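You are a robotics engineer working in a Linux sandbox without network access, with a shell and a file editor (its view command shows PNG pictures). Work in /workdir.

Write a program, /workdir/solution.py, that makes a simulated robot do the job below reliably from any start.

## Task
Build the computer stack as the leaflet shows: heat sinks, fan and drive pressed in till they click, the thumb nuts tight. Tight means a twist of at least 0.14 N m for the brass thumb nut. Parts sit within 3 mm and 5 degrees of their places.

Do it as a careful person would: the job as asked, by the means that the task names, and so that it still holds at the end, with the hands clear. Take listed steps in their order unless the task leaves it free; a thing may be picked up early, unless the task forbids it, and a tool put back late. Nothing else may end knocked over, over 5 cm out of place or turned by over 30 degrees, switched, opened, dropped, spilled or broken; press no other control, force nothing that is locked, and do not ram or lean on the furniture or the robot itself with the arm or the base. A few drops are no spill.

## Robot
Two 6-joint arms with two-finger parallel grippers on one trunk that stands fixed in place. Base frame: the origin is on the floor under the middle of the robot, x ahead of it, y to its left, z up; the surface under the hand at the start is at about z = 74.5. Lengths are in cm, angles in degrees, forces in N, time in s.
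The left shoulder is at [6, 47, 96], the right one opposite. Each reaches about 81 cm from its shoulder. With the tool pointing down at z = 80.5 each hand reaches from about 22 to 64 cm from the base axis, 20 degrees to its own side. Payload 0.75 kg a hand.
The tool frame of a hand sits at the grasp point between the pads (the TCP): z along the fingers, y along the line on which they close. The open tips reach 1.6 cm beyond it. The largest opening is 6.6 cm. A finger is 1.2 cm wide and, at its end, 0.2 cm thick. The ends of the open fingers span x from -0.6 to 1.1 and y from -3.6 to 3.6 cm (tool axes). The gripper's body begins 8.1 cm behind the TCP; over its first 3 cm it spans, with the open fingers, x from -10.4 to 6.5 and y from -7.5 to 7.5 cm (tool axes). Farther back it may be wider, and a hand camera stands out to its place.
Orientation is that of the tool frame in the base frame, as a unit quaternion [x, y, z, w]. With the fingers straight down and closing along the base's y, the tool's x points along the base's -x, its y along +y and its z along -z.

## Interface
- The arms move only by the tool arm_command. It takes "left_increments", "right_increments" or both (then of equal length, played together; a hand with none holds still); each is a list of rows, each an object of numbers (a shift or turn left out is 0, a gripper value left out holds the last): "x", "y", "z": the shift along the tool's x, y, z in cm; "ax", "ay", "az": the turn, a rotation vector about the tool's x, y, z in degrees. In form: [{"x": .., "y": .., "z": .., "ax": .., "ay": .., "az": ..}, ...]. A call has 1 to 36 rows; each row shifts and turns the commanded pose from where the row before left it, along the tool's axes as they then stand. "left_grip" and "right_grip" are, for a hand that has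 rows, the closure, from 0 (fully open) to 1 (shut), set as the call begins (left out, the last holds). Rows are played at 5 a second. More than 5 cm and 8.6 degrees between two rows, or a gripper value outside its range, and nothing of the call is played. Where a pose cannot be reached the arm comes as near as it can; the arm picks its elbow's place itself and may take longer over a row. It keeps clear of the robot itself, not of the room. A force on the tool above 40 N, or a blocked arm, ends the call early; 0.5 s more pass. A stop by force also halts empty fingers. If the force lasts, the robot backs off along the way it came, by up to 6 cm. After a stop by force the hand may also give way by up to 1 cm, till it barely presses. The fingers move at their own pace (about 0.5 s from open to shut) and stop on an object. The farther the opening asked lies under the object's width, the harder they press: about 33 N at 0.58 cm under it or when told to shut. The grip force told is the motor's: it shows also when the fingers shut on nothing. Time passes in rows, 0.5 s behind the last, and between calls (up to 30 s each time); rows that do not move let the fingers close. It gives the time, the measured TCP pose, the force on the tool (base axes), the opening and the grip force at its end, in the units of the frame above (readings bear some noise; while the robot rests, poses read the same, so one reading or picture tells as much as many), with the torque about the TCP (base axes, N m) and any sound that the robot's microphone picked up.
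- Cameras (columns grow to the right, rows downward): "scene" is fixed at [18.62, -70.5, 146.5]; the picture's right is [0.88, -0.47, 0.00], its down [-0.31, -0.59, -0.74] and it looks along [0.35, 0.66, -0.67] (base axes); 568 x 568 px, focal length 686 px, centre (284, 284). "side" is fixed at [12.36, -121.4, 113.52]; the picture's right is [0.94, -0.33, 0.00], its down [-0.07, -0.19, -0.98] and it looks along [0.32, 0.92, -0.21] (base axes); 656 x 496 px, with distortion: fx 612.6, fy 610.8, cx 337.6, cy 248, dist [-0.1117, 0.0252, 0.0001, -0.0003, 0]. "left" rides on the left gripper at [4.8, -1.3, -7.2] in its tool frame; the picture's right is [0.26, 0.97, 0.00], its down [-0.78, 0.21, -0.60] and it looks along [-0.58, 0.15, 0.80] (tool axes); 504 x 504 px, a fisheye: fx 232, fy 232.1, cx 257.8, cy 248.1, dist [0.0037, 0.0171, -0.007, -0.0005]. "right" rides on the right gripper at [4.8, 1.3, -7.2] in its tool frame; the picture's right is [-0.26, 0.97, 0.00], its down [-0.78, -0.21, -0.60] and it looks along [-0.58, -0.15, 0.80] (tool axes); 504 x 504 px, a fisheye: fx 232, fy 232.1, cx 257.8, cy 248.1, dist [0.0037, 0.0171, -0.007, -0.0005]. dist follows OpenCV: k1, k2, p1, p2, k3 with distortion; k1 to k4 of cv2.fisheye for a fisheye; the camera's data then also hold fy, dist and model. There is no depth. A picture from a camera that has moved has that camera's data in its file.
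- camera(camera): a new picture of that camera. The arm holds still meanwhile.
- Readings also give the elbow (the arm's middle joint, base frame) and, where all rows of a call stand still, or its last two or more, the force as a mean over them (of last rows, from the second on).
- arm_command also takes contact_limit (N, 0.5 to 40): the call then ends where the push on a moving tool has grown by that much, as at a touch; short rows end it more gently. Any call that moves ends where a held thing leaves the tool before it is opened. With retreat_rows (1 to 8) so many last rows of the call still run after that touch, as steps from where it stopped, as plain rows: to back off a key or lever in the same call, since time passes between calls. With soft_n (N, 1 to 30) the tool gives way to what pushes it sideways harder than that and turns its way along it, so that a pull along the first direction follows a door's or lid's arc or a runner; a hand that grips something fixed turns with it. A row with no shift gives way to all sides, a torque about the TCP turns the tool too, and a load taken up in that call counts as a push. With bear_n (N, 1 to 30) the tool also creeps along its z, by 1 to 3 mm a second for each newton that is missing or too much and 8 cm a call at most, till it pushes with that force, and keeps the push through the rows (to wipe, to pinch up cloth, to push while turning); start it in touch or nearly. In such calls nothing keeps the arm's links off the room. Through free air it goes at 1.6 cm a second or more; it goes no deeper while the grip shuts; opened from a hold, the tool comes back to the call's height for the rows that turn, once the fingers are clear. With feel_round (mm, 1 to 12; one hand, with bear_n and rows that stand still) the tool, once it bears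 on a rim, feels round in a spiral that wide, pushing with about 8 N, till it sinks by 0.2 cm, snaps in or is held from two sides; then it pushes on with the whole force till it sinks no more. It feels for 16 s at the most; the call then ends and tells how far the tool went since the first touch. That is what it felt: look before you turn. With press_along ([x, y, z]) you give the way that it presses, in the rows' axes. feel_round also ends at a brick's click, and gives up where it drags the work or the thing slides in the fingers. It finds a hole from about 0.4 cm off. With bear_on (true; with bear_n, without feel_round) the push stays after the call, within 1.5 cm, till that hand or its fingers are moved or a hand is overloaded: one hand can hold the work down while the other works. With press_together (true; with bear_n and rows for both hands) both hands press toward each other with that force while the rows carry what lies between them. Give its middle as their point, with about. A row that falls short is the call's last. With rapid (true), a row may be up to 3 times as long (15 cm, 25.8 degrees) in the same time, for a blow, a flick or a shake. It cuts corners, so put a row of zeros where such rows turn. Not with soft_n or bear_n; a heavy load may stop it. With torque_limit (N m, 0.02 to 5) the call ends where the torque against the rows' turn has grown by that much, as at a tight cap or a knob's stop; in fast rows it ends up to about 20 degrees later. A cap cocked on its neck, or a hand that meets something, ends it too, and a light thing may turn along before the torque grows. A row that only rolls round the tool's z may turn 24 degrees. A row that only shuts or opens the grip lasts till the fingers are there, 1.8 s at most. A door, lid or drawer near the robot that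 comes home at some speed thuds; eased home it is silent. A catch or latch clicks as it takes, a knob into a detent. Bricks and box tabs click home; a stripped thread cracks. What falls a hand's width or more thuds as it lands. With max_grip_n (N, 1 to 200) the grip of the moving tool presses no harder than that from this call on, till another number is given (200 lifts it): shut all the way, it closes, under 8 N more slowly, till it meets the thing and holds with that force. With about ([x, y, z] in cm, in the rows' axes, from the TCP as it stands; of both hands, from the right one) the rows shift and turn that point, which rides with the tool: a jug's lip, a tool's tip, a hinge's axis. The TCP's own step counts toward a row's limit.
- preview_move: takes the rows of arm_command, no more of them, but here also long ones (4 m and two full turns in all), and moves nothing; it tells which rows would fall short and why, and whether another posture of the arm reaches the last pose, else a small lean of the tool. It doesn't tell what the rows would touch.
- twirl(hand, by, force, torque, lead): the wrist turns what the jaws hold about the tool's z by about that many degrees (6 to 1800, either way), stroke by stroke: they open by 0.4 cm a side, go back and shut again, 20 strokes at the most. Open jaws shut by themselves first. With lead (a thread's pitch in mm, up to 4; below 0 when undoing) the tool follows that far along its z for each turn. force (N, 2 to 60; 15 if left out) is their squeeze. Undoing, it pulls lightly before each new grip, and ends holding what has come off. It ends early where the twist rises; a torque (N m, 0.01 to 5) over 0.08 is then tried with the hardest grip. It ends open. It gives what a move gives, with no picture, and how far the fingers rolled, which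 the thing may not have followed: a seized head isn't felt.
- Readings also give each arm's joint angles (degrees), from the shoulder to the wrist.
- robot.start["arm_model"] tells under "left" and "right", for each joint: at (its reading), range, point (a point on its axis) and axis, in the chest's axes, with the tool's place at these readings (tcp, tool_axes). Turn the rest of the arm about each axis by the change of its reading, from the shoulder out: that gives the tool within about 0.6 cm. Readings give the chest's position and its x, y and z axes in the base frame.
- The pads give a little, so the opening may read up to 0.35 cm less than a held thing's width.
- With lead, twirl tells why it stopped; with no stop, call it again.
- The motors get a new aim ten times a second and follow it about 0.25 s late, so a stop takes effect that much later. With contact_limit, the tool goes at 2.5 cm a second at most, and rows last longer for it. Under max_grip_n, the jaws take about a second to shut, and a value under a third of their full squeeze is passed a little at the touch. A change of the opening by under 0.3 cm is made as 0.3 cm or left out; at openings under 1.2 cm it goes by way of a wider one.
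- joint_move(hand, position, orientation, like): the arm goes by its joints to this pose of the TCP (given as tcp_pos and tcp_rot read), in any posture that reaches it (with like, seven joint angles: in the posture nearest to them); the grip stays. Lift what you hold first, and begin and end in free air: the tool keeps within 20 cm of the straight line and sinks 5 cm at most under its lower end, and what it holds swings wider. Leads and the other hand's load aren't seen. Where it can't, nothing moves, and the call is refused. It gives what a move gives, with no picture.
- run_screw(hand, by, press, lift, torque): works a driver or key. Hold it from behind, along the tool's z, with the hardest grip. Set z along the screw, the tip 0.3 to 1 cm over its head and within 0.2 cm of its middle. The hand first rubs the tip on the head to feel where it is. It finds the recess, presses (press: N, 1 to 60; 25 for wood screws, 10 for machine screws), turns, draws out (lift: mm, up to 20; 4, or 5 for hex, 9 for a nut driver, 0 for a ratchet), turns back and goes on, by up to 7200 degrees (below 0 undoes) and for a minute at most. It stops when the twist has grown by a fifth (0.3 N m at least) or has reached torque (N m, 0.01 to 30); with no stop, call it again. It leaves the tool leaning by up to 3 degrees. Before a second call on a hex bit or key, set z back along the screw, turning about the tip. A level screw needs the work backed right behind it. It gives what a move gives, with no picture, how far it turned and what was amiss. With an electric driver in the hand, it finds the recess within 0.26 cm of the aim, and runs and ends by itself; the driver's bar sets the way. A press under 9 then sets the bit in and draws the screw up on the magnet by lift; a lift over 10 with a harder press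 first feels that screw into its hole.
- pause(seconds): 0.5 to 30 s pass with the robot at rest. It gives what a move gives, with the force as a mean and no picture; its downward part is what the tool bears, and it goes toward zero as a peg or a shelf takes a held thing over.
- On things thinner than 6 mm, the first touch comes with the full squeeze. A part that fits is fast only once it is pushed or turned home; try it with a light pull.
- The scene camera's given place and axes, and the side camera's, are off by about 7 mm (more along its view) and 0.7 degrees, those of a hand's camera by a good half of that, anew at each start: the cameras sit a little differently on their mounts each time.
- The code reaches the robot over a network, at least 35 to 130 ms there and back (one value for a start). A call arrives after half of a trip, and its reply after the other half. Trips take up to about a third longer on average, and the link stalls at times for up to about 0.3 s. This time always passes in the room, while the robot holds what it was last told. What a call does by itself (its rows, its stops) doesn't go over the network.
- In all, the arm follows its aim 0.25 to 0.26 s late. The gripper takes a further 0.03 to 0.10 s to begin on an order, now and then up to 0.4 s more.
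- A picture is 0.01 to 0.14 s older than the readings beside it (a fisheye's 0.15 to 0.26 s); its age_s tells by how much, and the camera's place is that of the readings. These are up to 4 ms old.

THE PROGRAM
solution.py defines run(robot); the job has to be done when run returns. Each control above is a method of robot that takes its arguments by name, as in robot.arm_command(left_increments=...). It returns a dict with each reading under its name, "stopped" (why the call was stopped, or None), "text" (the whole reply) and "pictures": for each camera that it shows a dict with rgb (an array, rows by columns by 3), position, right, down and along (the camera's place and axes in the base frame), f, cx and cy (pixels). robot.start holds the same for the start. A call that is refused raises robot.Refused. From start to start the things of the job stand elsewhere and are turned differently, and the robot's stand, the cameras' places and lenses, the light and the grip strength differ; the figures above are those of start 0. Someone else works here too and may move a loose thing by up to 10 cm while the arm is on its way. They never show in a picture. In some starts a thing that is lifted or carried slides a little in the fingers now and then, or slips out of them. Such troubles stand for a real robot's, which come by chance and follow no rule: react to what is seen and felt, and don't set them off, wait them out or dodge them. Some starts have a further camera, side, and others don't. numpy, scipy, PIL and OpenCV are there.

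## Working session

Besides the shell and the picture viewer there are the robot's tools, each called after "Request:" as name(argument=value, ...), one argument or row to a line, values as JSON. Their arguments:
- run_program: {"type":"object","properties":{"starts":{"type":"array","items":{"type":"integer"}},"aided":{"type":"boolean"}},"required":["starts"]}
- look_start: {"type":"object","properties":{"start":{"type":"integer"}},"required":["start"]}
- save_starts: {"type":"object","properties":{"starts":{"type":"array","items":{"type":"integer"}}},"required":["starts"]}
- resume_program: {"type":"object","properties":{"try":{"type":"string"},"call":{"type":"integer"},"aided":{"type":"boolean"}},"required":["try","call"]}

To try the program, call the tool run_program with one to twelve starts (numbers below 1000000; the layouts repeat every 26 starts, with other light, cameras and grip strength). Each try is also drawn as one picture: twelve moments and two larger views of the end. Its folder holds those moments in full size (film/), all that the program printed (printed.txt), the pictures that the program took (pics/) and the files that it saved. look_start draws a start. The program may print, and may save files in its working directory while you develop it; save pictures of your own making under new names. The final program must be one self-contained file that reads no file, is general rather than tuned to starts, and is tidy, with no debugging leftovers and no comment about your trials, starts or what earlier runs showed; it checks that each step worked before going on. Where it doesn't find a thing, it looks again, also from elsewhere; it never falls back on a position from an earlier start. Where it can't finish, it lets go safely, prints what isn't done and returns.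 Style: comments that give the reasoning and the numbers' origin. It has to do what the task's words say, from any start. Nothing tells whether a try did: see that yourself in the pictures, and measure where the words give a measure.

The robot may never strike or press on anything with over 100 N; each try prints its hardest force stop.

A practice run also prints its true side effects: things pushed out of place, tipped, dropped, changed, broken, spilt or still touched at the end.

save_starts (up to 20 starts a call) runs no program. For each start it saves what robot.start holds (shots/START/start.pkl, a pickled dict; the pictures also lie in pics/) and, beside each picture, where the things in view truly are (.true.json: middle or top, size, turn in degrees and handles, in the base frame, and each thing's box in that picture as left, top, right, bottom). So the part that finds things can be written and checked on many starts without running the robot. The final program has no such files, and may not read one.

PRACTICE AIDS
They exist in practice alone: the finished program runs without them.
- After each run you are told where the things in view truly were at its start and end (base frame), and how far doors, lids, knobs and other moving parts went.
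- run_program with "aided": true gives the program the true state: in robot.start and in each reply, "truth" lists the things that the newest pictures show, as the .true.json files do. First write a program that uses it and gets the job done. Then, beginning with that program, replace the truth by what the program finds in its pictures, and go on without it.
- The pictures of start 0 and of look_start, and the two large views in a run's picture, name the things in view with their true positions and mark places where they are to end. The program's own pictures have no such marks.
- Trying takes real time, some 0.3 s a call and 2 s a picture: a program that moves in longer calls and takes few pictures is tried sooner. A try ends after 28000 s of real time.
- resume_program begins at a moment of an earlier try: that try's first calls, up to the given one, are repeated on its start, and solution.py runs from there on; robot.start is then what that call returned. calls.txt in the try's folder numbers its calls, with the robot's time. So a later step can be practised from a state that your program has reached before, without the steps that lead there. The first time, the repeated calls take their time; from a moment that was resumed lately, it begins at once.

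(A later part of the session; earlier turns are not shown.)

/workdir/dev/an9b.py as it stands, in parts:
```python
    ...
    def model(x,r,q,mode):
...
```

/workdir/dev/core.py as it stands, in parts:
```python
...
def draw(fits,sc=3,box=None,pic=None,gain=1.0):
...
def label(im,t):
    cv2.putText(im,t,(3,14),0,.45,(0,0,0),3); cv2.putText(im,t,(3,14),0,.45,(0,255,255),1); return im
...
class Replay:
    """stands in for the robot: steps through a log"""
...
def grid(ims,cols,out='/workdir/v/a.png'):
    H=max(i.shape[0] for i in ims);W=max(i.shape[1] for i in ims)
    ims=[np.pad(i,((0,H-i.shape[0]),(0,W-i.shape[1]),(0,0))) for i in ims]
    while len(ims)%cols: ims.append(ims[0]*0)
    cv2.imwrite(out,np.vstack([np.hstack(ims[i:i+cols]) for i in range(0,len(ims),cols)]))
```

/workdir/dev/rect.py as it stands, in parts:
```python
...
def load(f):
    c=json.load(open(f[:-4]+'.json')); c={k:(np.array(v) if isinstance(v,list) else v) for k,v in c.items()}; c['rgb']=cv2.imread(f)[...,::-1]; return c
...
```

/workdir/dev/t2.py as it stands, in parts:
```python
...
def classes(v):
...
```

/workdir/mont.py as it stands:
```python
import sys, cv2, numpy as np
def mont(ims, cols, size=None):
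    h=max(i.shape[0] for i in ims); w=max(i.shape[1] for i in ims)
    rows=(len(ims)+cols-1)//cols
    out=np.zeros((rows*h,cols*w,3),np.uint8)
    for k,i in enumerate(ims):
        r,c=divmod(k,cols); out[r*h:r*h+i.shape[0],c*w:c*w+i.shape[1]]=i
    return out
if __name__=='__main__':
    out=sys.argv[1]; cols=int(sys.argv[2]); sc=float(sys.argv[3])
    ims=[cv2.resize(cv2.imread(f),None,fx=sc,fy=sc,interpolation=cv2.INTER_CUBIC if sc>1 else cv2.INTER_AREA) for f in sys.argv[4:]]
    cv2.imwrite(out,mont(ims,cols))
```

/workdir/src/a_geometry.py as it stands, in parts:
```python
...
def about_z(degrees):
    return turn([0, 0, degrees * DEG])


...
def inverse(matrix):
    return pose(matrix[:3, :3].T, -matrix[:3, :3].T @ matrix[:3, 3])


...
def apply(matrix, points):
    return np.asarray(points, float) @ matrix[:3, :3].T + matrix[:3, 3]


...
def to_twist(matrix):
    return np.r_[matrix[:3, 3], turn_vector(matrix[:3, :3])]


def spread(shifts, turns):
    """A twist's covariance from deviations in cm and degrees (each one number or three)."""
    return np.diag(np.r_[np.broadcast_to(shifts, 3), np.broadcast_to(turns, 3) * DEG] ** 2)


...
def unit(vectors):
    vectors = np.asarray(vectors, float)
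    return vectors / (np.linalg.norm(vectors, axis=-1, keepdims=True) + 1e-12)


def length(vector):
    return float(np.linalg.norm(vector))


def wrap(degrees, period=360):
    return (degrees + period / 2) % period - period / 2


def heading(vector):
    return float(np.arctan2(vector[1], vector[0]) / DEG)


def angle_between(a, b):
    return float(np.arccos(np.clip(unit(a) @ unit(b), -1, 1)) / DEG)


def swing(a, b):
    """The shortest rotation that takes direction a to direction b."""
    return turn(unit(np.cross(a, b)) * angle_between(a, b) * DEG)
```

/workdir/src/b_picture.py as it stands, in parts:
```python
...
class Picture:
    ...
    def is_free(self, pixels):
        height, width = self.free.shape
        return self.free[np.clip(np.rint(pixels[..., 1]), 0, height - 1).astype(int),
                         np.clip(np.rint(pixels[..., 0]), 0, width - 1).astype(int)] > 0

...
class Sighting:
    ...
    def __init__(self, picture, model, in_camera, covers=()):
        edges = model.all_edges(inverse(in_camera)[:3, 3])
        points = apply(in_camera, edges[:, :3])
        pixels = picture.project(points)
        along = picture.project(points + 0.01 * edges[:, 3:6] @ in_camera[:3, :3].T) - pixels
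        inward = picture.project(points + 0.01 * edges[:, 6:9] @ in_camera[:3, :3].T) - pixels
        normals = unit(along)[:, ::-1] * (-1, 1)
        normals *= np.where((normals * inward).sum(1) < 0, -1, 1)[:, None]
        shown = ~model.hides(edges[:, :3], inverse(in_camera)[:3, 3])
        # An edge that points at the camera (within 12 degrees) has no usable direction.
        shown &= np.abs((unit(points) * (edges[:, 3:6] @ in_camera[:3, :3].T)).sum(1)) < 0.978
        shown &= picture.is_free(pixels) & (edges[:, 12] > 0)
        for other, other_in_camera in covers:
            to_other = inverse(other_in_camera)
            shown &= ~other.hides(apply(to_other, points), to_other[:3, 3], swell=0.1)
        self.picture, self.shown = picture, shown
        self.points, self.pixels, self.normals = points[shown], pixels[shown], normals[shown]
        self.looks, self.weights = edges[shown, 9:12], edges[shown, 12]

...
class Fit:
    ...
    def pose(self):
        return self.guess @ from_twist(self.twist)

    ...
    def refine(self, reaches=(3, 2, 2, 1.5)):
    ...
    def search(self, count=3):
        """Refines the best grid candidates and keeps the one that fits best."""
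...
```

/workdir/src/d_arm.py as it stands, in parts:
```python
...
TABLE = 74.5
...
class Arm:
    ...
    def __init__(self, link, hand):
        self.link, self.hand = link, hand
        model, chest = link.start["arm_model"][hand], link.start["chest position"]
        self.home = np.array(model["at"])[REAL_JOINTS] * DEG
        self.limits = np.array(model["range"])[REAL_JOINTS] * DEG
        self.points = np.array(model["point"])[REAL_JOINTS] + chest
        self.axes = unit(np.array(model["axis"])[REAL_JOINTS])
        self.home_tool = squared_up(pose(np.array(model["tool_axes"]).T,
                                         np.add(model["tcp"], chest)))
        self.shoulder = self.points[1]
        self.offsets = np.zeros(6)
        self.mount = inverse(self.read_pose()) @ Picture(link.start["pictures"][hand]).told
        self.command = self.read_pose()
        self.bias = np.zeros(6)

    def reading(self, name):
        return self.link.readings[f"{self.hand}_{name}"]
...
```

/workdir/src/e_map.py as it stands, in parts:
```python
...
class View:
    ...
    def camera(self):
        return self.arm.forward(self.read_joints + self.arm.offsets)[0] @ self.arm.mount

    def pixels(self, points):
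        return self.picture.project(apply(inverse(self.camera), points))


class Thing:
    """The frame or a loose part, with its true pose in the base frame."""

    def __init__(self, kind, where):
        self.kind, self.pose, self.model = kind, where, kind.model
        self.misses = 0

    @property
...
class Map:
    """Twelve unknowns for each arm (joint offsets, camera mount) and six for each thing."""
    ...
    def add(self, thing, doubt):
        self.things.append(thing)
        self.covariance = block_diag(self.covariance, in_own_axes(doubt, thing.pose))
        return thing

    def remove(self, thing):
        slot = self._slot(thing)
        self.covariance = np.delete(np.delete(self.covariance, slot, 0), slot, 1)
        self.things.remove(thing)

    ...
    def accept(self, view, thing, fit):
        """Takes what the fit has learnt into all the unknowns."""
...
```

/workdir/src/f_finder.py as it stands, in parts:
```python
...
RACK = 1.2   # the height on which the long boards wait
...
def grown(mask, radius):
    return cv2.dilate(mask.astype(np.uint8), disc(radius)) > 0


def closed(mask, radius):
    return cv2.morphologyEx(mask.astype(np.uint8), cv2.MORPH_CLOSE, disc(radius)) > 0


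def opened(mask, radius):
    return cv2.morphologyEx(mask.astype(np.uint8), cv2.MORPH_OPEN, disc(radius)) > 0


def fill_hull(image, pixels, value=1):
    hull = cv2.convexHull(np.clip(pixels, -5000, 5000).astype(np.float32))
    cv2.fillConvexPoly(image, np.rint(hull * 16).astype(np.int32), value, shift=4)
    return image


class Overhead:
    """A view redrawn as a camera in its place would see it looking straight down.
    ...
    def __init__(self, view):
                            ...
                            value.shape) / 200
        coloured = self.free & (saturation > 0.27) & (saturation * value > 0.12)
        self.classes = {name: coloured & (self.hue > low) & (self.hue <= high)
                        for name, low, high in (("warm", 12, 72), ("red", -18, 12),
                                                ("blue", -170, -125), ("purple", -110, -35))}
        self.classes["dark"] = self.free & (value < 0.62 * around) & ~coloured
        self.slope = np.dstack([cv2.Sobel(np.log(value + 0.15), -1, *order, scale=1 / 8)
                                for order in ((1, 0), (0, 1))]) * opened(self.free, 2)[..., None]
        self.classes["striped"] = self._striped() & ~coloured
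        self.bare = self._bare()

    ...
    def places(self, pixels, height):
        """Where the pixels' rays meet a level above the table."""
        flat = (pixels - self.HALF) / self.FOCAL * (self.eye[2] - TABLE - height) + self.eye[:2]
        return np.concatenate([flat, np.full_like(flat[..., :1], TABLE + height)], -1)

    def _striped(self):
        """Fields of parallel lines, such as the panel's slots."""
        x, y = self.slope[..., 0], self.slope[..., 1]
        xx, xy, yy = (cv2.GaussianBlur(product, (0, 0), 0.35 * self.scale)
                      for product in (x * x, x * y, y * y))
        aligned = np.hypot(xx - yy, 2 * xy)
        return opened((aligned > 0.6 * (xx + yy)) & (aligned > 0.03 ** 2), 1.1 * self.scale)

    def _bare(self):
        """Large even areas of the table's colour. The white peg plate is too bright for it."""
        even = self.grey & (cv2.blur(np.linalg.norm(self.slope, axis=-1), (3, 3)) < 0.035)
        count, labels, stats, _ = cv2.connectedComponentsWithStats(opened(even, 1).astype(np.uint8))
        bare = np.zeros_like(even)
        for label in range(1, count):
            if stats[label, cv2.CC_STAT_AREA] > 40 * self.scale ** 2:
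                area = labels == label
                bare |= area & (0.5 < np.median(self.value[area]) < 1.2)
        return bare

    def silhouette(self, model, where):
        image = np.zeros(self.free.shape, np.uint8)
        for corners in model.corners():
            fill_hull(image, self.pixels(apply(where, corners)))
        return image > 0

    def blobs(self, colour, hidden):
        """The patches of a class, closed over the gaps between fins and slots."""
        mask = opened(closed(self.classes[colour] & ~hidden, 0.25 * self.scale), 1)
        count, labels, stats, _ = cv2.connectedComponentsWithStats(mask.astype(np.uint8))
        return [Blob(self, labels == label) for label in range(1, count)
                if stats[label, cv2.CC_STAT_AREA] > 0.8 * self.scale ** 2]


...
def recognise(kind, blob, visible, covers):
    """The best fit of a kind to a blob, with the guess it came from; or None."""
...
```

View /workdir/v/a.png

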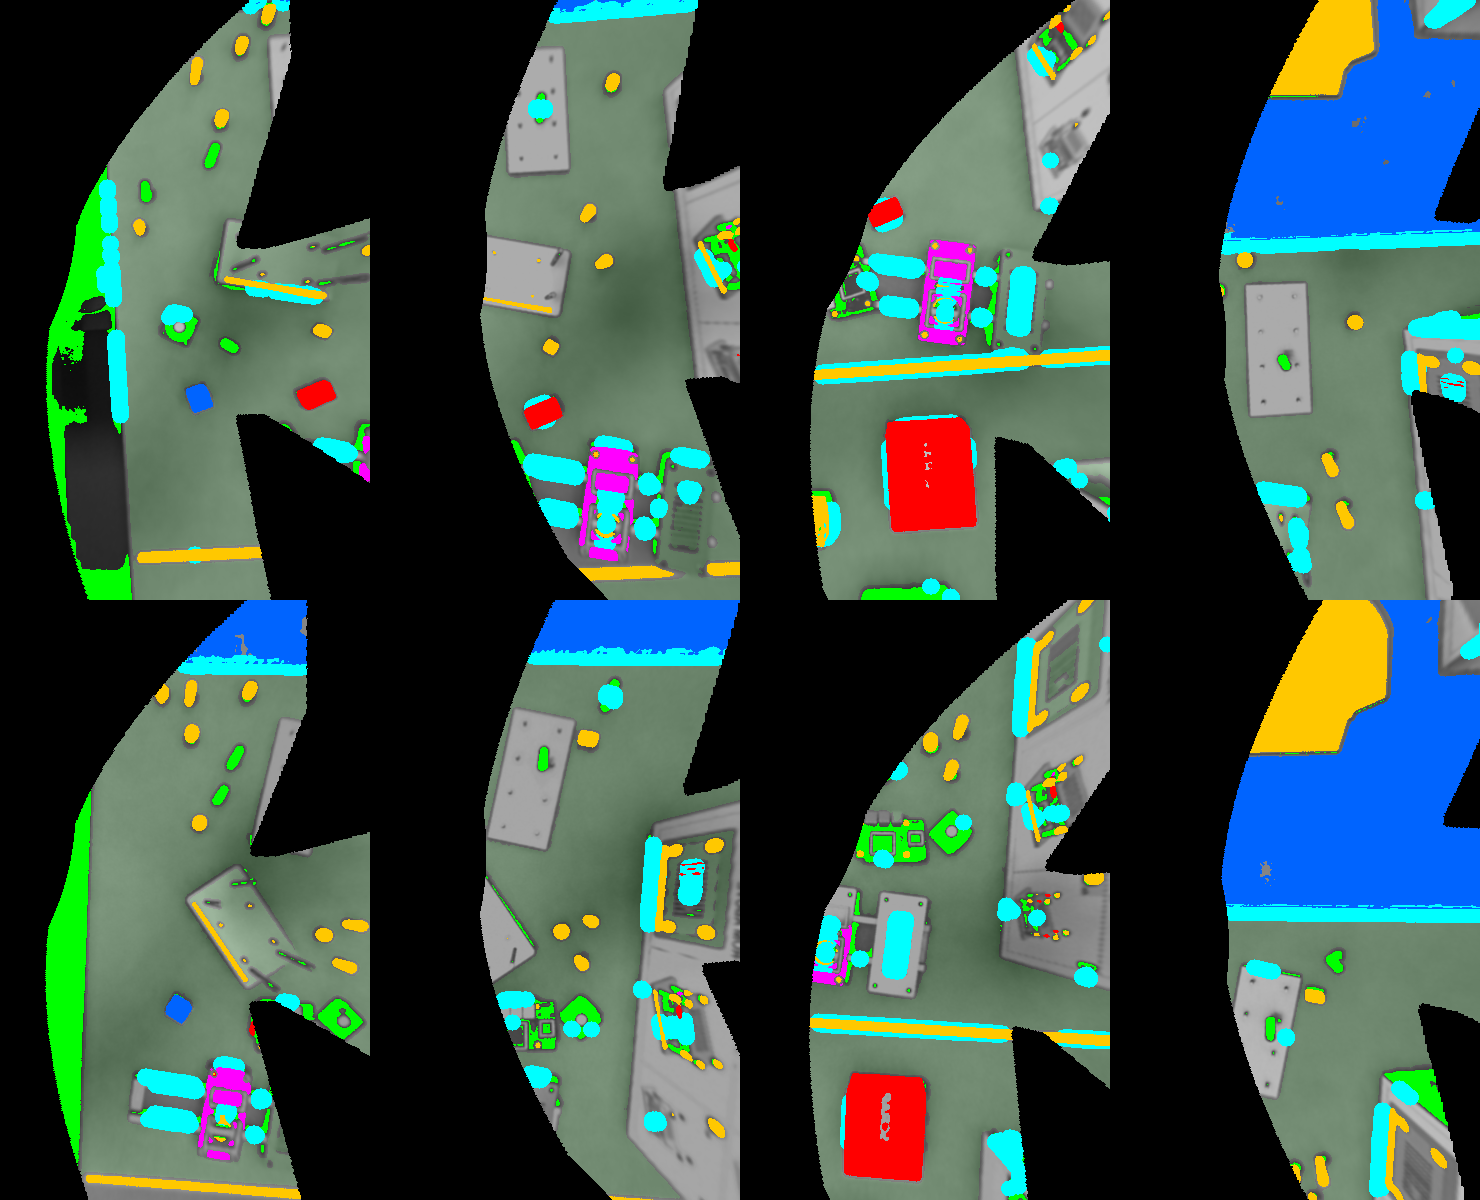

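```bash
cd /workdir; python3 - <<'E'
s=open('src/f_finder.py').read()
s=s.replace('''        x, y = self.slope[..., 0], self.slope[..., 1]
''','''        x, y = (self.slope / (self.steepness[..., None] + 0.02)).transpose(2, 0, 1)
''')
s=s.replace("(aligned > 0.03 ** 2), 1.1 * self.scale)","(aligned > 0.2), 1.1 * self.scale)")
s=s.replace('''        self.classes["striped"] =''','''        self.steepness = np.linalg.norm(self.slope, axis=-1)
        self.classes["striped"] =''')
s=s.replace("cv2.blur(np.linalg.norm(self.slope, axis=-1), (3, 3))","cv2.blur(self.steepness, (3, 3))")
s=s.replace('''    def blobs(self, colour, hidden):
        """The patches of a class, closed over the gaps between fins and slots."""
        mask = opened(closed(self.classes[colour] & ~hidden, 0.25 * self.scale), 1)
''','''    def blobs(self, kind, hidden):
        """The patches of a kind's class, closed over the gaps that fins and sockets leave."""
        gap = 0.6 if kind in (MAIN, ADDON) else 0.25
        mask = opened(closed(self.classes[kind.colour] & ~hidden, gap * self.scale), 1)
''')
open('src/f_finder.py','w').write(s)
s=open('src/d_arm.py').read()
s=s.replace('''        self.bias = np.zeros(6)
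''','''        self.bias = np.zeros(6)
        self.tint = None   # the table's colour as this arm's camera shows it
''',1)
open('src/d_arm.py','w').write(s)
E
cat > src/g_scene.py <<'E'
# ---------------------------------------------------------------------------
# The scene: the table's top and the things on it
# ---------------------------------------------------------------------------

CELL = 0.25
GRID = np.dstack([*np.meshgrid(np.arange(16, 92, CELL), np.arange(-56, 72, CELL))])


def cells(points):
    return (np.asarray(points)[..., :2] - GRID[0, 0]) / CELL


def at_cells(layer, points):
    index = np.clip(np.rint(cells(points)), 0, np.array(layer.shape[::-1]) - 1).astype(int)
    return layer[index[..., 1], index[..., 0]]


def raise_heights(heights, model, where):
    """Enters a model's solids into a layer of heights above the table."""
    for corners in model.corners():
        corners = apply(where, corners)
        first = np.maximum(np.floor(cells(corners).min(0)), 0).astype(int)
        last = np.ceil(cells(corners).max(0)).astype(int) + 1
        window = heights[first[1]:max(last[1], 0), first[0]:max(last[0], 0)]
        if window.size:
            inside = fill_hull(np.zeros(window.shape, np.uint8), cells(corners) - first)
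            np.maximum(window, inside * (corners[:, 2].max() - TABLE), out=window)
    return heights


class Floor:
    """Where the table is bare, how far this work place reaches and what else stands on it."""

    def __init__(self, overheads, things):
        ground = np.dstack([GRID, np.full(GRID.shape[:2], TABLE)])
        bare, white, yellow = np.zeros((3, *GRID.shape[:2]), bool)
        for overhead in overheads:
            source = overhead.pixels(ground).astype(np.float32)
            layers = (overhead.bare, overhead.grey & (overhead.value > 1.2),
                      overhead.classes["warm"])
            for total, layer in zip((bare, white, yellow), layers):
                total |= cv2.remap(layer.astype(np.uint8), source, None, cv2.INTER_NEAREST) > 0
        leaflet = self._leaflet(bare, white)
        # Yellow tape bounds the work place. It ends 2.5 cm short of the table's edge.
        pieces = ndimage.label(opened(bare & ~yellow & (leaflet == 0), 1.6 / CELL))[0]
        before_robot = pieces[np.abs(GRID - (38, 5)).max(-1) < 12]
        own = np.isin(pieces, before_robot[before_robot > 0])
        own = fill_hull(np.zeros(own.shape, np.uint8), cells(GRID[own])) > 0
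        self.station = grown(own, 3.5 / CELL) & (leaflet < 1)
        footprints = np.zeros(own.shape, np.float32)
        for thing in things:
            if thing.on_table:
                raise_heights(footprints, thing.model, thing.pose)
        clear = own & (bare | grown(footprints > 0, 1.0 / CELL))
        # Whatever else covers the table is the rack or the peg plate, 1.5 cm high at most.
        self.heights = np.maximum(1.5 * opened(~clear, 0.3 / CELL), leaflet).astype(np.float32)

    @staticmethod
    def _leaflet(bare, white):
        """The heights of the leaflet: 42 cm wide and 28 high, rising at up to 70 degrees.

        Its foot is the line with bare table before it and white paper behind it.
        """
        offsets = np.dstack([*np.meshgrid(*[np.arange(-92, 93) * CELL] * 2)])
        best = (-np.inf,)
        for yaw in np.arange(-40, 41, 2.5):
            depth, across = (offsets @ about_z(yaw)[:2, :2]).transpose(2, 0, 1)
            before, behind = ((np.abs(across) < 21) & (np.abs(depth - middle) < 0.75)
                              for middle in (-0.75, 0.75))
            score = sum(cv2.filter2D(layer.astype(np.float32), -1, kernel.astype(np.float32),
                                     borderType=cv2.BORDER_CONSTANT)
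                        for layer, kernel in ((bare, before - 1.0 * behind), (white, behind)))
            score[GRID[..., 0] < 45] = 0
            best = max(best, (score.max(), yaw, score.argmax()))
        _, yaw, cell = best
        depth, across = ((GRID - GRID.reshape(-1, 2)[cell]) @ about_z(yaw)[:2, :2]).T
        return (np.clip(2.7 * (depth + 0.3), 0, 28) * (np.abs(across) < 23)).T


class Scene:
    """Keeps the map up to date from the views."""

    def __init__(self, arms):
        self.map, self.floor = Map(arms), None

    def all_of(self, kind):
        return [thing for thing in self.map.things if thing.kind is kind]

    def covers(self, view, place, radius, but=None):
        """The things that may hide some of a ball from the camera."""
        eye = view.camera[:3, 3]
        found = []
        for thing in self.map.things:
            share = np.clip((thing.middle - eye) @ unit(place - eye), 0, length(place - eye))
            gap = length(eye + share * unit(place - eye) - thing.middle)
            if thing is not but and gap < radius + thing.radius:
                found.append((thing.model, thing.pose))
        return found

    def track(self, view, thing):
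        """Finds a known thing again. Returns None if too little of it can show in the view."""
        if length(thing.middle - view.camera[:3, 3]) > 40:
            return None
        fit = self.map.fit(view, thing, self.covers(view, thing.middle, thing.radius, thing))
        sighting = fit.sighting()[0]
        if sighting.weights.sum() < 0.45 * sighting.whole:
            return None
        fit.search()
        found = fit.support > 0.42 and fit.surprise < 25
        TRACE.append(("track", thing.kind.name, round(fit.support, 2), round(fit.surprise), round(length(fit.pose[:3, 3]))))
        if found:
            self.map.accept(view, thing, fit)
        thing.misses = 0 if found else thing.misses + 1
        return found

    def track_all(self, view):
        """Tracks the large things first, as they correct the camera's pose best."""
        for thing in sorted(self.map.things, key=lambda thing: -thing.radius):
            self.track(view, thing)

    def discover(self, view):
        """Adds the things to the map that the view shows and the map lacks."""
        overhead = Overhead(view)
        hidden = np.zeros_like(overhead.free)
        for thing in self.map.things:
            if not thing.misses:
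                hidden |= overhead.silhouette(thing.model, thing.pose)
        for kind in KINDS:
            if kind.count == 1 and any(not thing.misses for thing in self.all_of(kind)):
                continue
            for blob in overhead.blobs(kind, grown(hidden, 0.2 * overhead.scale)):
                place = overhead.places(blob.hull.mean(0), 1.0)
                if not at_cells(self.floor.station, place):
                    continue
                visible = overhead.free & ~hidden
                fit = recognise(kind, blob, visible, [])
                if fit is None:
                    continue
                where = view.camera @ fit.pose
                overlap = blob.overlap(kind.model, where, visible)
                sighting = fit.sighting()[0]
                TRACE.append(("new", kind.name, round(fit.support, 2), round(overlap, 2), round(fit.expected / max(sighting.whole, 1), 2), round(blob.hue), where[:3, 3].round(1), fit))
                if fit.support > 0.55 and fit.expected > 0.7 * sighting.whole and (
                        kind not in SMALL_PARTS or overlap > 0.65):
                    thing = self._enter(view, overhead, kind, fit)
                    hidden |= overhead.silhouette(thing.model, thing.pose)
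                    if kind.count == 1:
                        break

    def _enter(self, view, overhead, kind, fit):
        """Puts a newly found thing on the map, resting as it must."""
        where = view.camera @ fit.pose
        shape = overhead.silhouette(kind.model, where)
        ring = grown(shape, 1.2 * overhead.scale) & ~grown(shape, 0.6 * overhead.scale)
        on_table = kind is FRAME or (kind not in BOARDS and overhead.bare[ring].mean() > 0.3)
        thing = Thing(kind, where, on_table)
        if kind is MAIN:
            doubt = spread([3, 3, 1], 15)
        else:
            lying = abs(where[2, 2]) < 0.7
            middle = thing.middle
            level = (kind.size[0] if lying else kind.size[2]) / 2 + (
                0 if on_table else RACK if kind in BOARDS else 0.6)
            axis = unit(where[:3, 2] * (1, 1, 0)) if lying else UP
            thing.pose = pose(swing(where[:3, 2], axis) @ where[:3, :3],
                              overhead.places(overhead.pixels(middle), level)
                              - axis * kind.size[2] / 2)
            doubt = spread([3, 3, 0.02], [0.2, 0.2, 15]) if on_table else spread(
                [3, 3, 0.4], [1.5, 1.5, 15])
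        for lost in self.all_of(kind):
            if lost.misses and (kind.count == 1 or length(lost.middle - thing.middle) < 2):
                self.map.remove(lost)
        self.map.add(thing, doubt)
        again = self.map.fit(view, thing)
        again.twist = to_twist(inverse(again.guess) @ fit.pose)
        self.map.accept(view, thing, again.refine())
        return thing

    def take_in(self, views):
        """Maps the table and everything on it from a round of views."""
        self.floor = Floor([Overhead(view) for view in views], [])
        for view in views:
            self.track_all(view)
            self.discover(view)
        self.floor = Floor([Overhead(view) for view in views], self.map.things)
        for thing in list(self.map.things):
            if not at_cells(self.floor.station, thing.middle):
                self.map.remove(thing)


TRACE = []
E
python3 - <<'E'
s=open('/workdir/src/e_map.py').read()
s=s.replace('''    def __init__(self, kind, where):
        self.kind, self.pose, self.model = kind, where, kind.model
        self.misses = 0
''','''    def __init__(self, kind, where, on_table=False):
        self.kind, self.pose, self.model, self.on_table = kind, where, kind.model, on_table
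        self.radius, self.misses = length(kind.size) / 2, 0
''')
open('/workdir/src/e_map.py','w').write(s)
s=open('/workdir/src/b_picture.py').read()
s=s.replace('''        shown &= picture.is_free(pixels) & (edges[:, 12] > 0)
''','''        self.whole = edges[shown, 12].sum()
        shown &= picture.is_free(pixels) & (edges[:, 12] > 0)
''')
open('/workdir/src/b_picture.py','w').write(s)
E
cat >> dev/core.py <<'E'
NAMES={'stack frame':'frame','vented top panel':'top panel','small fan':'fan','finned drive':'drive'}
def compare(things,truth):
    out=[];used=set();errs=[]
    for t in truth:
        n=NAMES.get(t['name'],t['name']); c=[x for x in things if x.kind.name==n]
        b=min(c,key=lambda x:length(x.middle-t['centre']),default=None)
        if b is None or length((b.middle-t['centre'])[:2])>2: out.append(f"MISSING {n} {t['centre']} tilt {t['tilt']}"); continue
        used.add(b); errs.append(b.middle-t['centre']); tilt=angle_between(b.pose[:3,2],UP)
        dy=wrap(heading(b.pose[:3,0])-t['yaw'],b.kind.period) if b.kind.period else 0
        if abs(dy)>5 or abs(tilt-t['tilt'])>3 or abs(errs[-1][2])>.25: out.append(f"OFF {n} yaw {dy:.0f} tilt {tilt:.0f}/{t['tilt']} dz {errs[-1][2]:.2f}")
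    out+=[f"EXTRA {x.kind.name} {x.middle.round(1)}" for x in things if x not in used and x.kind is not NUT]
    return f"nuts {sum(x.kind is NUT for x in things)} maxerr {np.abs(errs).max(0)} "+'; '.join(out)
def floor_im(sc,k=1):
    h=sc.floor.heights.copy(); im=np.dstack([(255-np.minimum(h*60,150)-h*3).astype(np.uint8)]*3); im[~sc.floor.station,0]//=2
    for t in sc.map.things:
        im[raise_heights(np.zeros_like(h),t.model,t.pose)>0]=(0,0,255) if t.kind is not NUT else (0,160,0)
    return np.ascontiguousarray(im.transpose(1,0,2)[::-1,::-1][40:,20:-40])
E
cat > dev/t4.py <<'E'
exec(open('/workdir/dev/core.py').read())
ims=[];ALL=[]
for run in sys.argv[1:]:
    r=Replay(run); V=[v for v in r.views if v.camera[2,3]>98][2:][:6]
    t0=time.time(); sc=Scene(r.arms.values()); TRACE.clear(); sc.take_in(V)
    print(run,'%.1fs'%(time.time()-t0),compare(sc.map.things,r.truth)); ims.append(label(floor_im(sc),run)); ALL+=[(run,)+t[:7] for t in TRACE]
pickle.dump(ALL,open('/tmp/trace.pkl','wb'))
grid(ims,3)
E
OMP_NUM_THREADS=1 python3 dev/t4.py 012_start{0,1,7,14,19,22,46,70}
```

```text
012_start0 43.0s nuts 2 maxerr [0.75 0.55 0.34] MISSING add-on board [51.2, 26.5, 76.2] tilt 0; OFF top panel yaw 1 tilt 1/0 dz 0.34; MISSING short spacer [40.1, -28.4, 75.6] tilt 0; OFF small heat sink yaw -15 tilt 0/0 dz -0.00
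012_start1 24.0s nuts 3 maxerr [0.59 0.24 0.24] MISSING add-on board [44.1, 34.5, 76.2] tilt 0
012_start7 11.5s nuts 4 maxerr [0.5  0.72 0.04] MISSING main board [44.3, 34.1, 76.5] tilt 16; MISSING add-on board [57.3, 36.5, 76.2] tilt 0; MISSING long spacer [29.7, -2.3, 76.0] tilt 0; EXTRA long spacer [ 52.5 -14.7  75.1]
012_start14 62.6s nuts 0 maxerr [0.66 0.8  0.35] MISSING main board [28.2, 28.1, 76.8] tilt 33; MISSING add-on board [39.9, 31.1, 76.2] tilt 0; OFF top panel yaw -0 tilt 1/0 dz 0.35; OFF small heat sink yaw -7 tilt 0/0 dz -0.00
012_start19 78.4s nuts 2 maxerr [1.16 1.09 0.35] MISSING add-on board [40.0, 43.5, 76.2] tilt 0; OFF top panel yaw 0 tilt 1/0 dz 0.35; MISSING long spacer [48.9, -3.6, 76.6] tilt 0; MISSING short spacer [54.7, -7.2, 75.2] tilt 90; MISSING long spacer [38.9, -5.0, 76.0] tilt 0; MISSING short spacer [32.7, -13.4, 75.6] tilt 0; MISSING long spacer [37.2, -0.1, 76.0] tilt 0; MISSING drive [45.5, 31.6, 75.1] tilt 0
012_start22 51.2s nuts 3 maxerr [1.45 1.29 0.23] MISSING add-on board [50.7, 37.6, 76.2] tilt 0; MISSING long spacer [41.3, -24.5, 76.0] tilt 0; OFF small heat sink yaw -5 tilt 0/0 dz -0.00; EXTRA short spacer [ 65.1 -13.9  75.6]
012_start46 33.6s nuts 2 maxerr [0.44 0.74 0.27] MISSING frame [51.1, 2.6, 78.2] tilt 0; MISSING add-on board [41.3, 22.3, 76.2] tilt 0; OFF top panel yaw 1 tilt 1/0 dz 0.27; MISSING short spacer [29.1, -24.8, 75.6] tilt 0; MISSING long spacer [38.6, -26.0, 76.0] tilt 0; MISSING long spacer [35.9, -13.8, 76.0] tilt 0; MISSING short spacer [30.8, -9.2, 75.6] tilt 0; MISSING large heat sink [42.5, -3.4, 75.3] tilt 0
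012_start70 21.7s nuts 2 maxerr [0.5  0.52 0.8 ] MISSING add-on board [39.2, 18.6, 76.2] tilt 0; MISSING long spacer [42.1, -7.8, 76.0] tilt 0; MISSING long spacer [34.2, -13.9, 76.0] tilt 0; MISSING short spacer [37.7, -19.8, 75.6] tilt 0; MISSING short spacer [36.3, -10.4, 75.6] tilt 0; OFF long spacer yaw 0 tilt 90/0 dz -0.80; OFF short spacer yaw 0 tilt 2/0 dz -0.34; MISSING large heat sink [34.7, -27.7, 75.3] tilt 0
```

View /workdir/v/a.png

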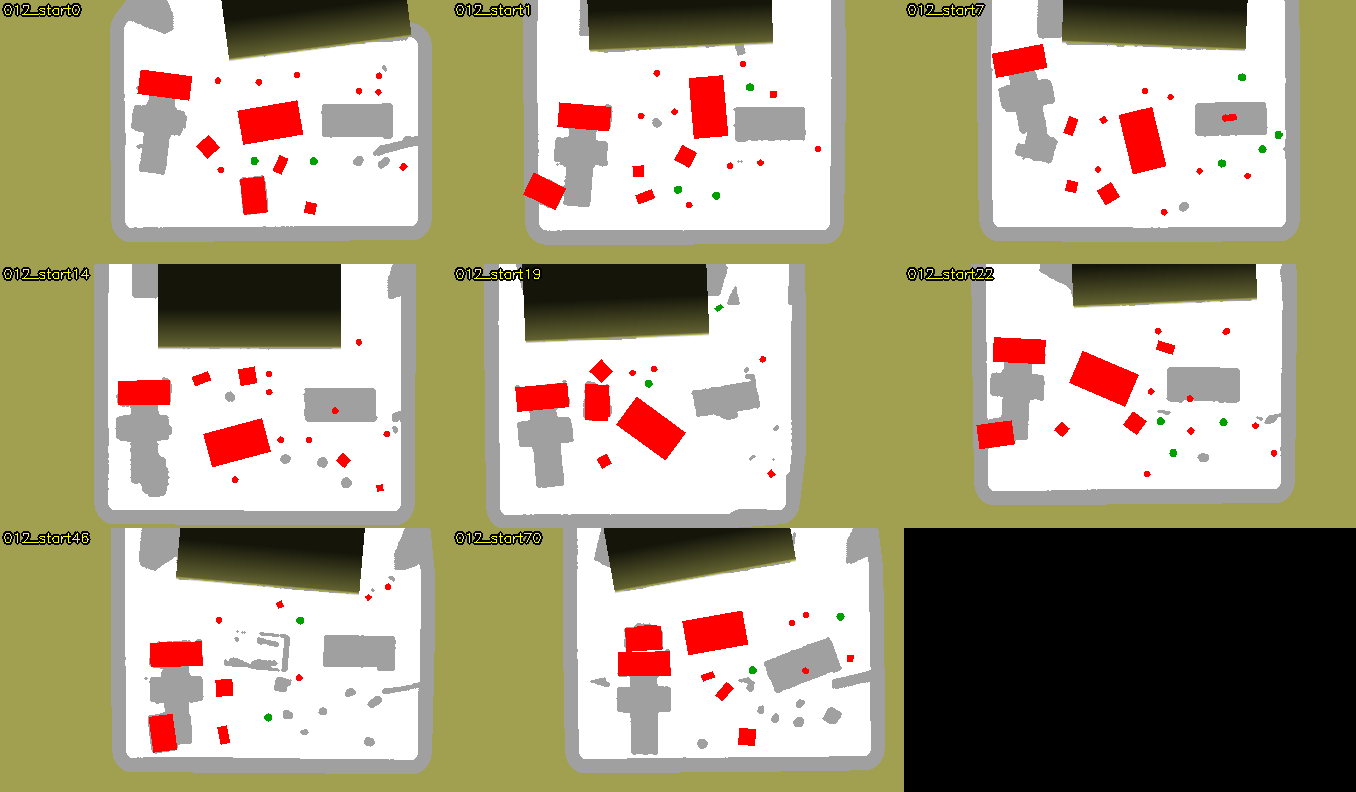

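```bash
cd /workdir; python3 - <<'E'
import pickle,collections
T=pickle.load(open('/tmp/trace.pkl','rb'))
d=collections.defaultdict(list)
for t in T:
    if t[1]=='new': d[t[2]].append('%.2f/%.2f/%.1f'%t[3:6]+('h%d'%t[6] if t[2] in('thumb nut','short spacer','small heat sink') else ''))
for k in d: print('NEW',k,len(d[k]),' '.join(sorted(d[k])[::max(1,len(d[k])//22)]))
d=collections.defaultdict(list)
for t in T:
    if t[1]=='track': d[t[2]].append('%.2f/%d'%t[3:5])
for k in d: print('TR',k,len(d[k]),' '.join(sorted(d[k])[::max(1,len(d[k])//14)]))
E
cat > /tmp/p.py <<'E'
exec(open('/workdir/dev/core.py').read())
import cProfile,pstats
r=Replay('012_start46'); V=[v for v in r.views if v.camera[2,3]>98][2:][:6]
sc=Scene(r.arms.values()); cProfile.run('sc.take_in(V)','/tmp/prof'); pstats.Stats('/tmp/prof').sort_stats('cumtime').print_stats(14)
grid([label(draw([t[7]],190),'%s %.2f %.2f'%(t[1][:6],t[2],t[3])) for t in TRACE if t[0]=='new'][:40],8)
E
OMP_NUM_THREADS=1 python3 /tmp/p.py | cut -c1-120 | tail -18
```

```text
NEW main board 11 0.27/0.00/0.7 0.28/0.25/1.0 0.31/0.36/1.0 0.34/0.61/0.9 0.47/0.64/1.0 0.57/0.73/1.0 0.62/0.81/0.9 0.69/0.77/1.0 0.73/0.93/1.0 0.79/0.40/1.0 0.87/0.82/1.0
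NEW fan 17 0.17/0.58/1.0 0.17/0.77/1.0 0.26/0.46/1.0 0.31/0.62/1.0 0.50/0.58/0.9 0.57/0.52/1.0 0.66/0.93/1.0 0.71/0.60/1.0 0.74/0.94/0.7 0.81/0.95/0.8 0.82/0.94/1.0 0.83/0.00/0.6 0.84/0.93/1.0 0.84/0.93/1.0 0.86/0.70/1.0 0.87/0.95/1.0 0.90/0.60/1.0
NEW drive 15 0.00/0.68/0.4 0.13/0.34/1.0 0.46/0.96/1.0 0.50/0.47/1.0 0.58/0.92/1.0 0.60/0.83/0.8 0.65/0.93/1.0 0.75/0.37/1.0 0.79/0.00/0.6 0.79/0.92/1.0 0.86/0.90/1.0 0.91/0.53/1.0 0.91/0.68/0.6 0.93/0.74/1.0 0.93/0.90/1.0
NEW large heat sink 16 0.00/0.74/1.0 0.00/0.86/1.0 0.14/0.67/1.0 0.43/0.40/1.0 0.50/0.44/1.0 0.71/0.84/1.0 0.72/0.88/1.0 0.74/0.50/1.0 0.78/0.88/1.0 0.79/0.92/1.0 0.81/0.54/1.0 0.84/0.91/1.0 0.85/0.94/1.0 0.86/0.81/0.6 0.89/0.55/1.0 0.90/0.43/0.5
NEW long spacer 98 0.06/0.62/1.0 0.25/0.08/1.0 0.30/0.00/1.0 0.32/0.00/1.0 0.35/0.21/1.0 0.37/0.62/1.0 0.40/0.62/1.0 0.46/0.53/0.7 0.50/0.44/1.0 0.54/0.32/1.0 0.57/0.00/0.4 0.62/0.67/1.0 0.63/0.69/1.0 0.65/0.96/0.7 0.67/0.74/1.0 0.70/0.40/1.0 0.71/0.81/1.0 0.73/0.90/0.9 0.75/0.18/1.0 0.77/0.37/1.0 0.78/0.95/1.0 0.80/0.82/0.9 0.82/0.49/1.0 0.87/0.83/1.0 0.90/0.00/0.5
NEW short spacer 91 0.00/0.75/1.0h41 0.02/0.75/1.0h45 0.28/0.53/1.0h45 0.32/0.22/1.0h38 0.33/0.72/1.0h45 0.35/0.41/1.0h46 0.38/0.32/1.0h41 0.39/0.68/1.1h45 0.43/0.32/1.0h40 0.54/0.24/1.0h41 0.62/0.73/1.0h43 0.64/0.42/1.0h44 0.66/0.87/1.0h44 0.67/0.34/1.0h47 0.69/0.50/1.0h44 0.69/0.91/1.0h46 0.74/0.13/1.0h46 0.74/0.82/1.0h46 0.75/0.84/1.0h43 0.77/0.75/1.0h45 0.80/0.87/1.0h45 0.82/0.55/1.0h53 0.86/0.19/1.0h46
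NEW thumb nut 108 0.00/0.81/1.0h44 0.01/0.79/1.0h45 0.01/0.91/1.0h41 0.08/0.29/1.0h44 0.18/0.47/1.0h46 0.24/0.38/1.0h46 0.34/0.36/1.0h44 0.36/0.54/1.0h44 0.37/0.56/1.0h45 0.39/0.26/1.0h36 0.41/0.28/1.0h47 0.43/0.75/1.0h37 0.46/0.28/1.0h47 0.50/0.08/1.0h32 0.52/0.31/1.0h37 0.58/0.00/0.5h36 0.61/0.58/1.0h36 0.67/0.15/1.0h46 0.68/0.38/1.0h36 0.69/0.94/1.0h37 0.71/0.60/1.0h38 0.72/0.51/1.0h37 0.73/0.34/1.0h41 0.73/0.88/1.0h37 0.75/0.90/1.0h37 0.76/0.82/1.0h43 0.81/0.57/1.0h37
NEW frame 8 0.67/0.10/1.0 0.76/0.12/0.8 0.77/0.00/0.4 0.78/0.07/1.0 0.80/0.09/1.0 0.82/0.09/0.9 0.82/0.09/1.0 0.84/0.08/1.0
NEW add-on board 16 0.36/0.54/1.0 0.38/0.87/0.9 0.40/0.49/0.5 0.40/0.91/0.9 0.42/0.92/1.0 0.44/0.97/1.0 0.45/0.95/1.0 0.46/0.93/1.0 0.46/0.96/1.0 0.46/0.98/1.0 0.47/0.95/1.0 0.48/0.96/0.9 0.50/0.94/1.0 0.51/0.96/0.7 0.51/0.98/1.0 0.52/0.96/0.8
NEW top panel 20 0.14/0.18/1.0 0.14/0.26/0.6 0.15/0.16/1.0 0.17/0.00/0.9 0.19/0.26/1.0 0.20/0.15/1.0 0.22/0.32/1.0 0.24/0.24/0.8 0.24/0.37/0.8 0.28/0.33/0.8 0.32/0.22/1.0 0.39/0.27/1.0 0.59/0.20/1.0 0.67/0.29/0.9 0.68/0.27/1.0 0.71/0.29/1.0 0.75/0.28/1.0 0.79/0.32/0.8 0.81/0.25/1.0 0.84/0.29/1.0
NEW small heat sink 13 0.00/0.87/1.0h20 0.00/0.88/1.0h22 0.05/0.78/0.4h21 0.42/0.84/0.8h22 0.62/0.42/1.0h20 0.63/0.74/1.0h20 0.65/0.80/1.0h21 0.69/0.75/1.0h20 0.75/0.87/1.0h22 0.81/0.88/1.0h24 0.82/0.89/1.0h22 0.90/0.78/1.0h26 0.93/0.92/1.0h27
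TR fan 7 0.48/2 0.48/5 0.69/4 0.77/7 0.83/13 0.84/4 0.89/4
TR top panel 10 0.43/2 0.67/2 0.77/5 0.78/2 0.79/1 0.89/3 0.90/5 0.91/7 0.92/6 0.95/2
TR main board 5 0.65/5 0.75/4 0.76/1 0.77/2 0.81/12
TR short spacer 7 0.59/5 0.62/1 0.68/1 0.72/1 0.73/3 0.74/0 0.93/4
TR frame 8 0.70/5 0.74/5 0.75/10 0.80/3 0.80/4 0.81/3 0.83/15 0.83/17
TR long spacer 12 0.23/0 0.27/9 0.28/4 0.29/2 0.34/3 0.44/24 0.64/10 0.68/2 0.73/6 0.77/1 0.78/1 0.83/11
TR drive 3 0.56/0 0.57/4 0.81/12
TR thumb nut 2 0.71/2 0.74/1
TR small heat sink 2 0.62/1 0.73/8

   ncalls  tottime  percall  cumtime  percall filename:lineno(function)
        1    0.000    0.000   42.478   42.478 {built-in method builtins.exec}
        1    0.000    0.000   42.478   42.478 <string>:1(<module>)
        1    0.016    0.016   42.478   42.478 /workdir/src/g_scene.py:179(take_in)
        6    0.030    0.005   37.275    6.213 /workdir/src/g_scene.py:121(discover)
      170    0.007    0.000   35.285    0.208 /workdir/src/f_finder.py:186(recognise)
      251    1.333    0.005   32.200    0.128 /workdir/src/b_picture.py:313(candidates)
11662/9502    0.015    0.000   29.751    0.003 {built-in method builtins.sorted}
      180    0.003    0.000   29.739    0.165 /workdir/src/f_finder.py:204(<lambda>)
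      440    6.537    0.015   29.560    0.067 /workdir/src/b_picture.py:270(scores)
     1454    4.154    0.003   15.345    0.011 /workdir/src/b_picture.py:248(_steps)
    22046   11.192    0.001   11.192    0.001 {method 'reduce' of 'numpy.ufunc' objects}
     1320    7.133    0.005    7.133    0.005 /workdir/src/b_picture.py:285(<genexpr>)
     1751    0.015    0.000    5.787    0.003 {method 'mean' of 'numpy.ndarray' objects}
```

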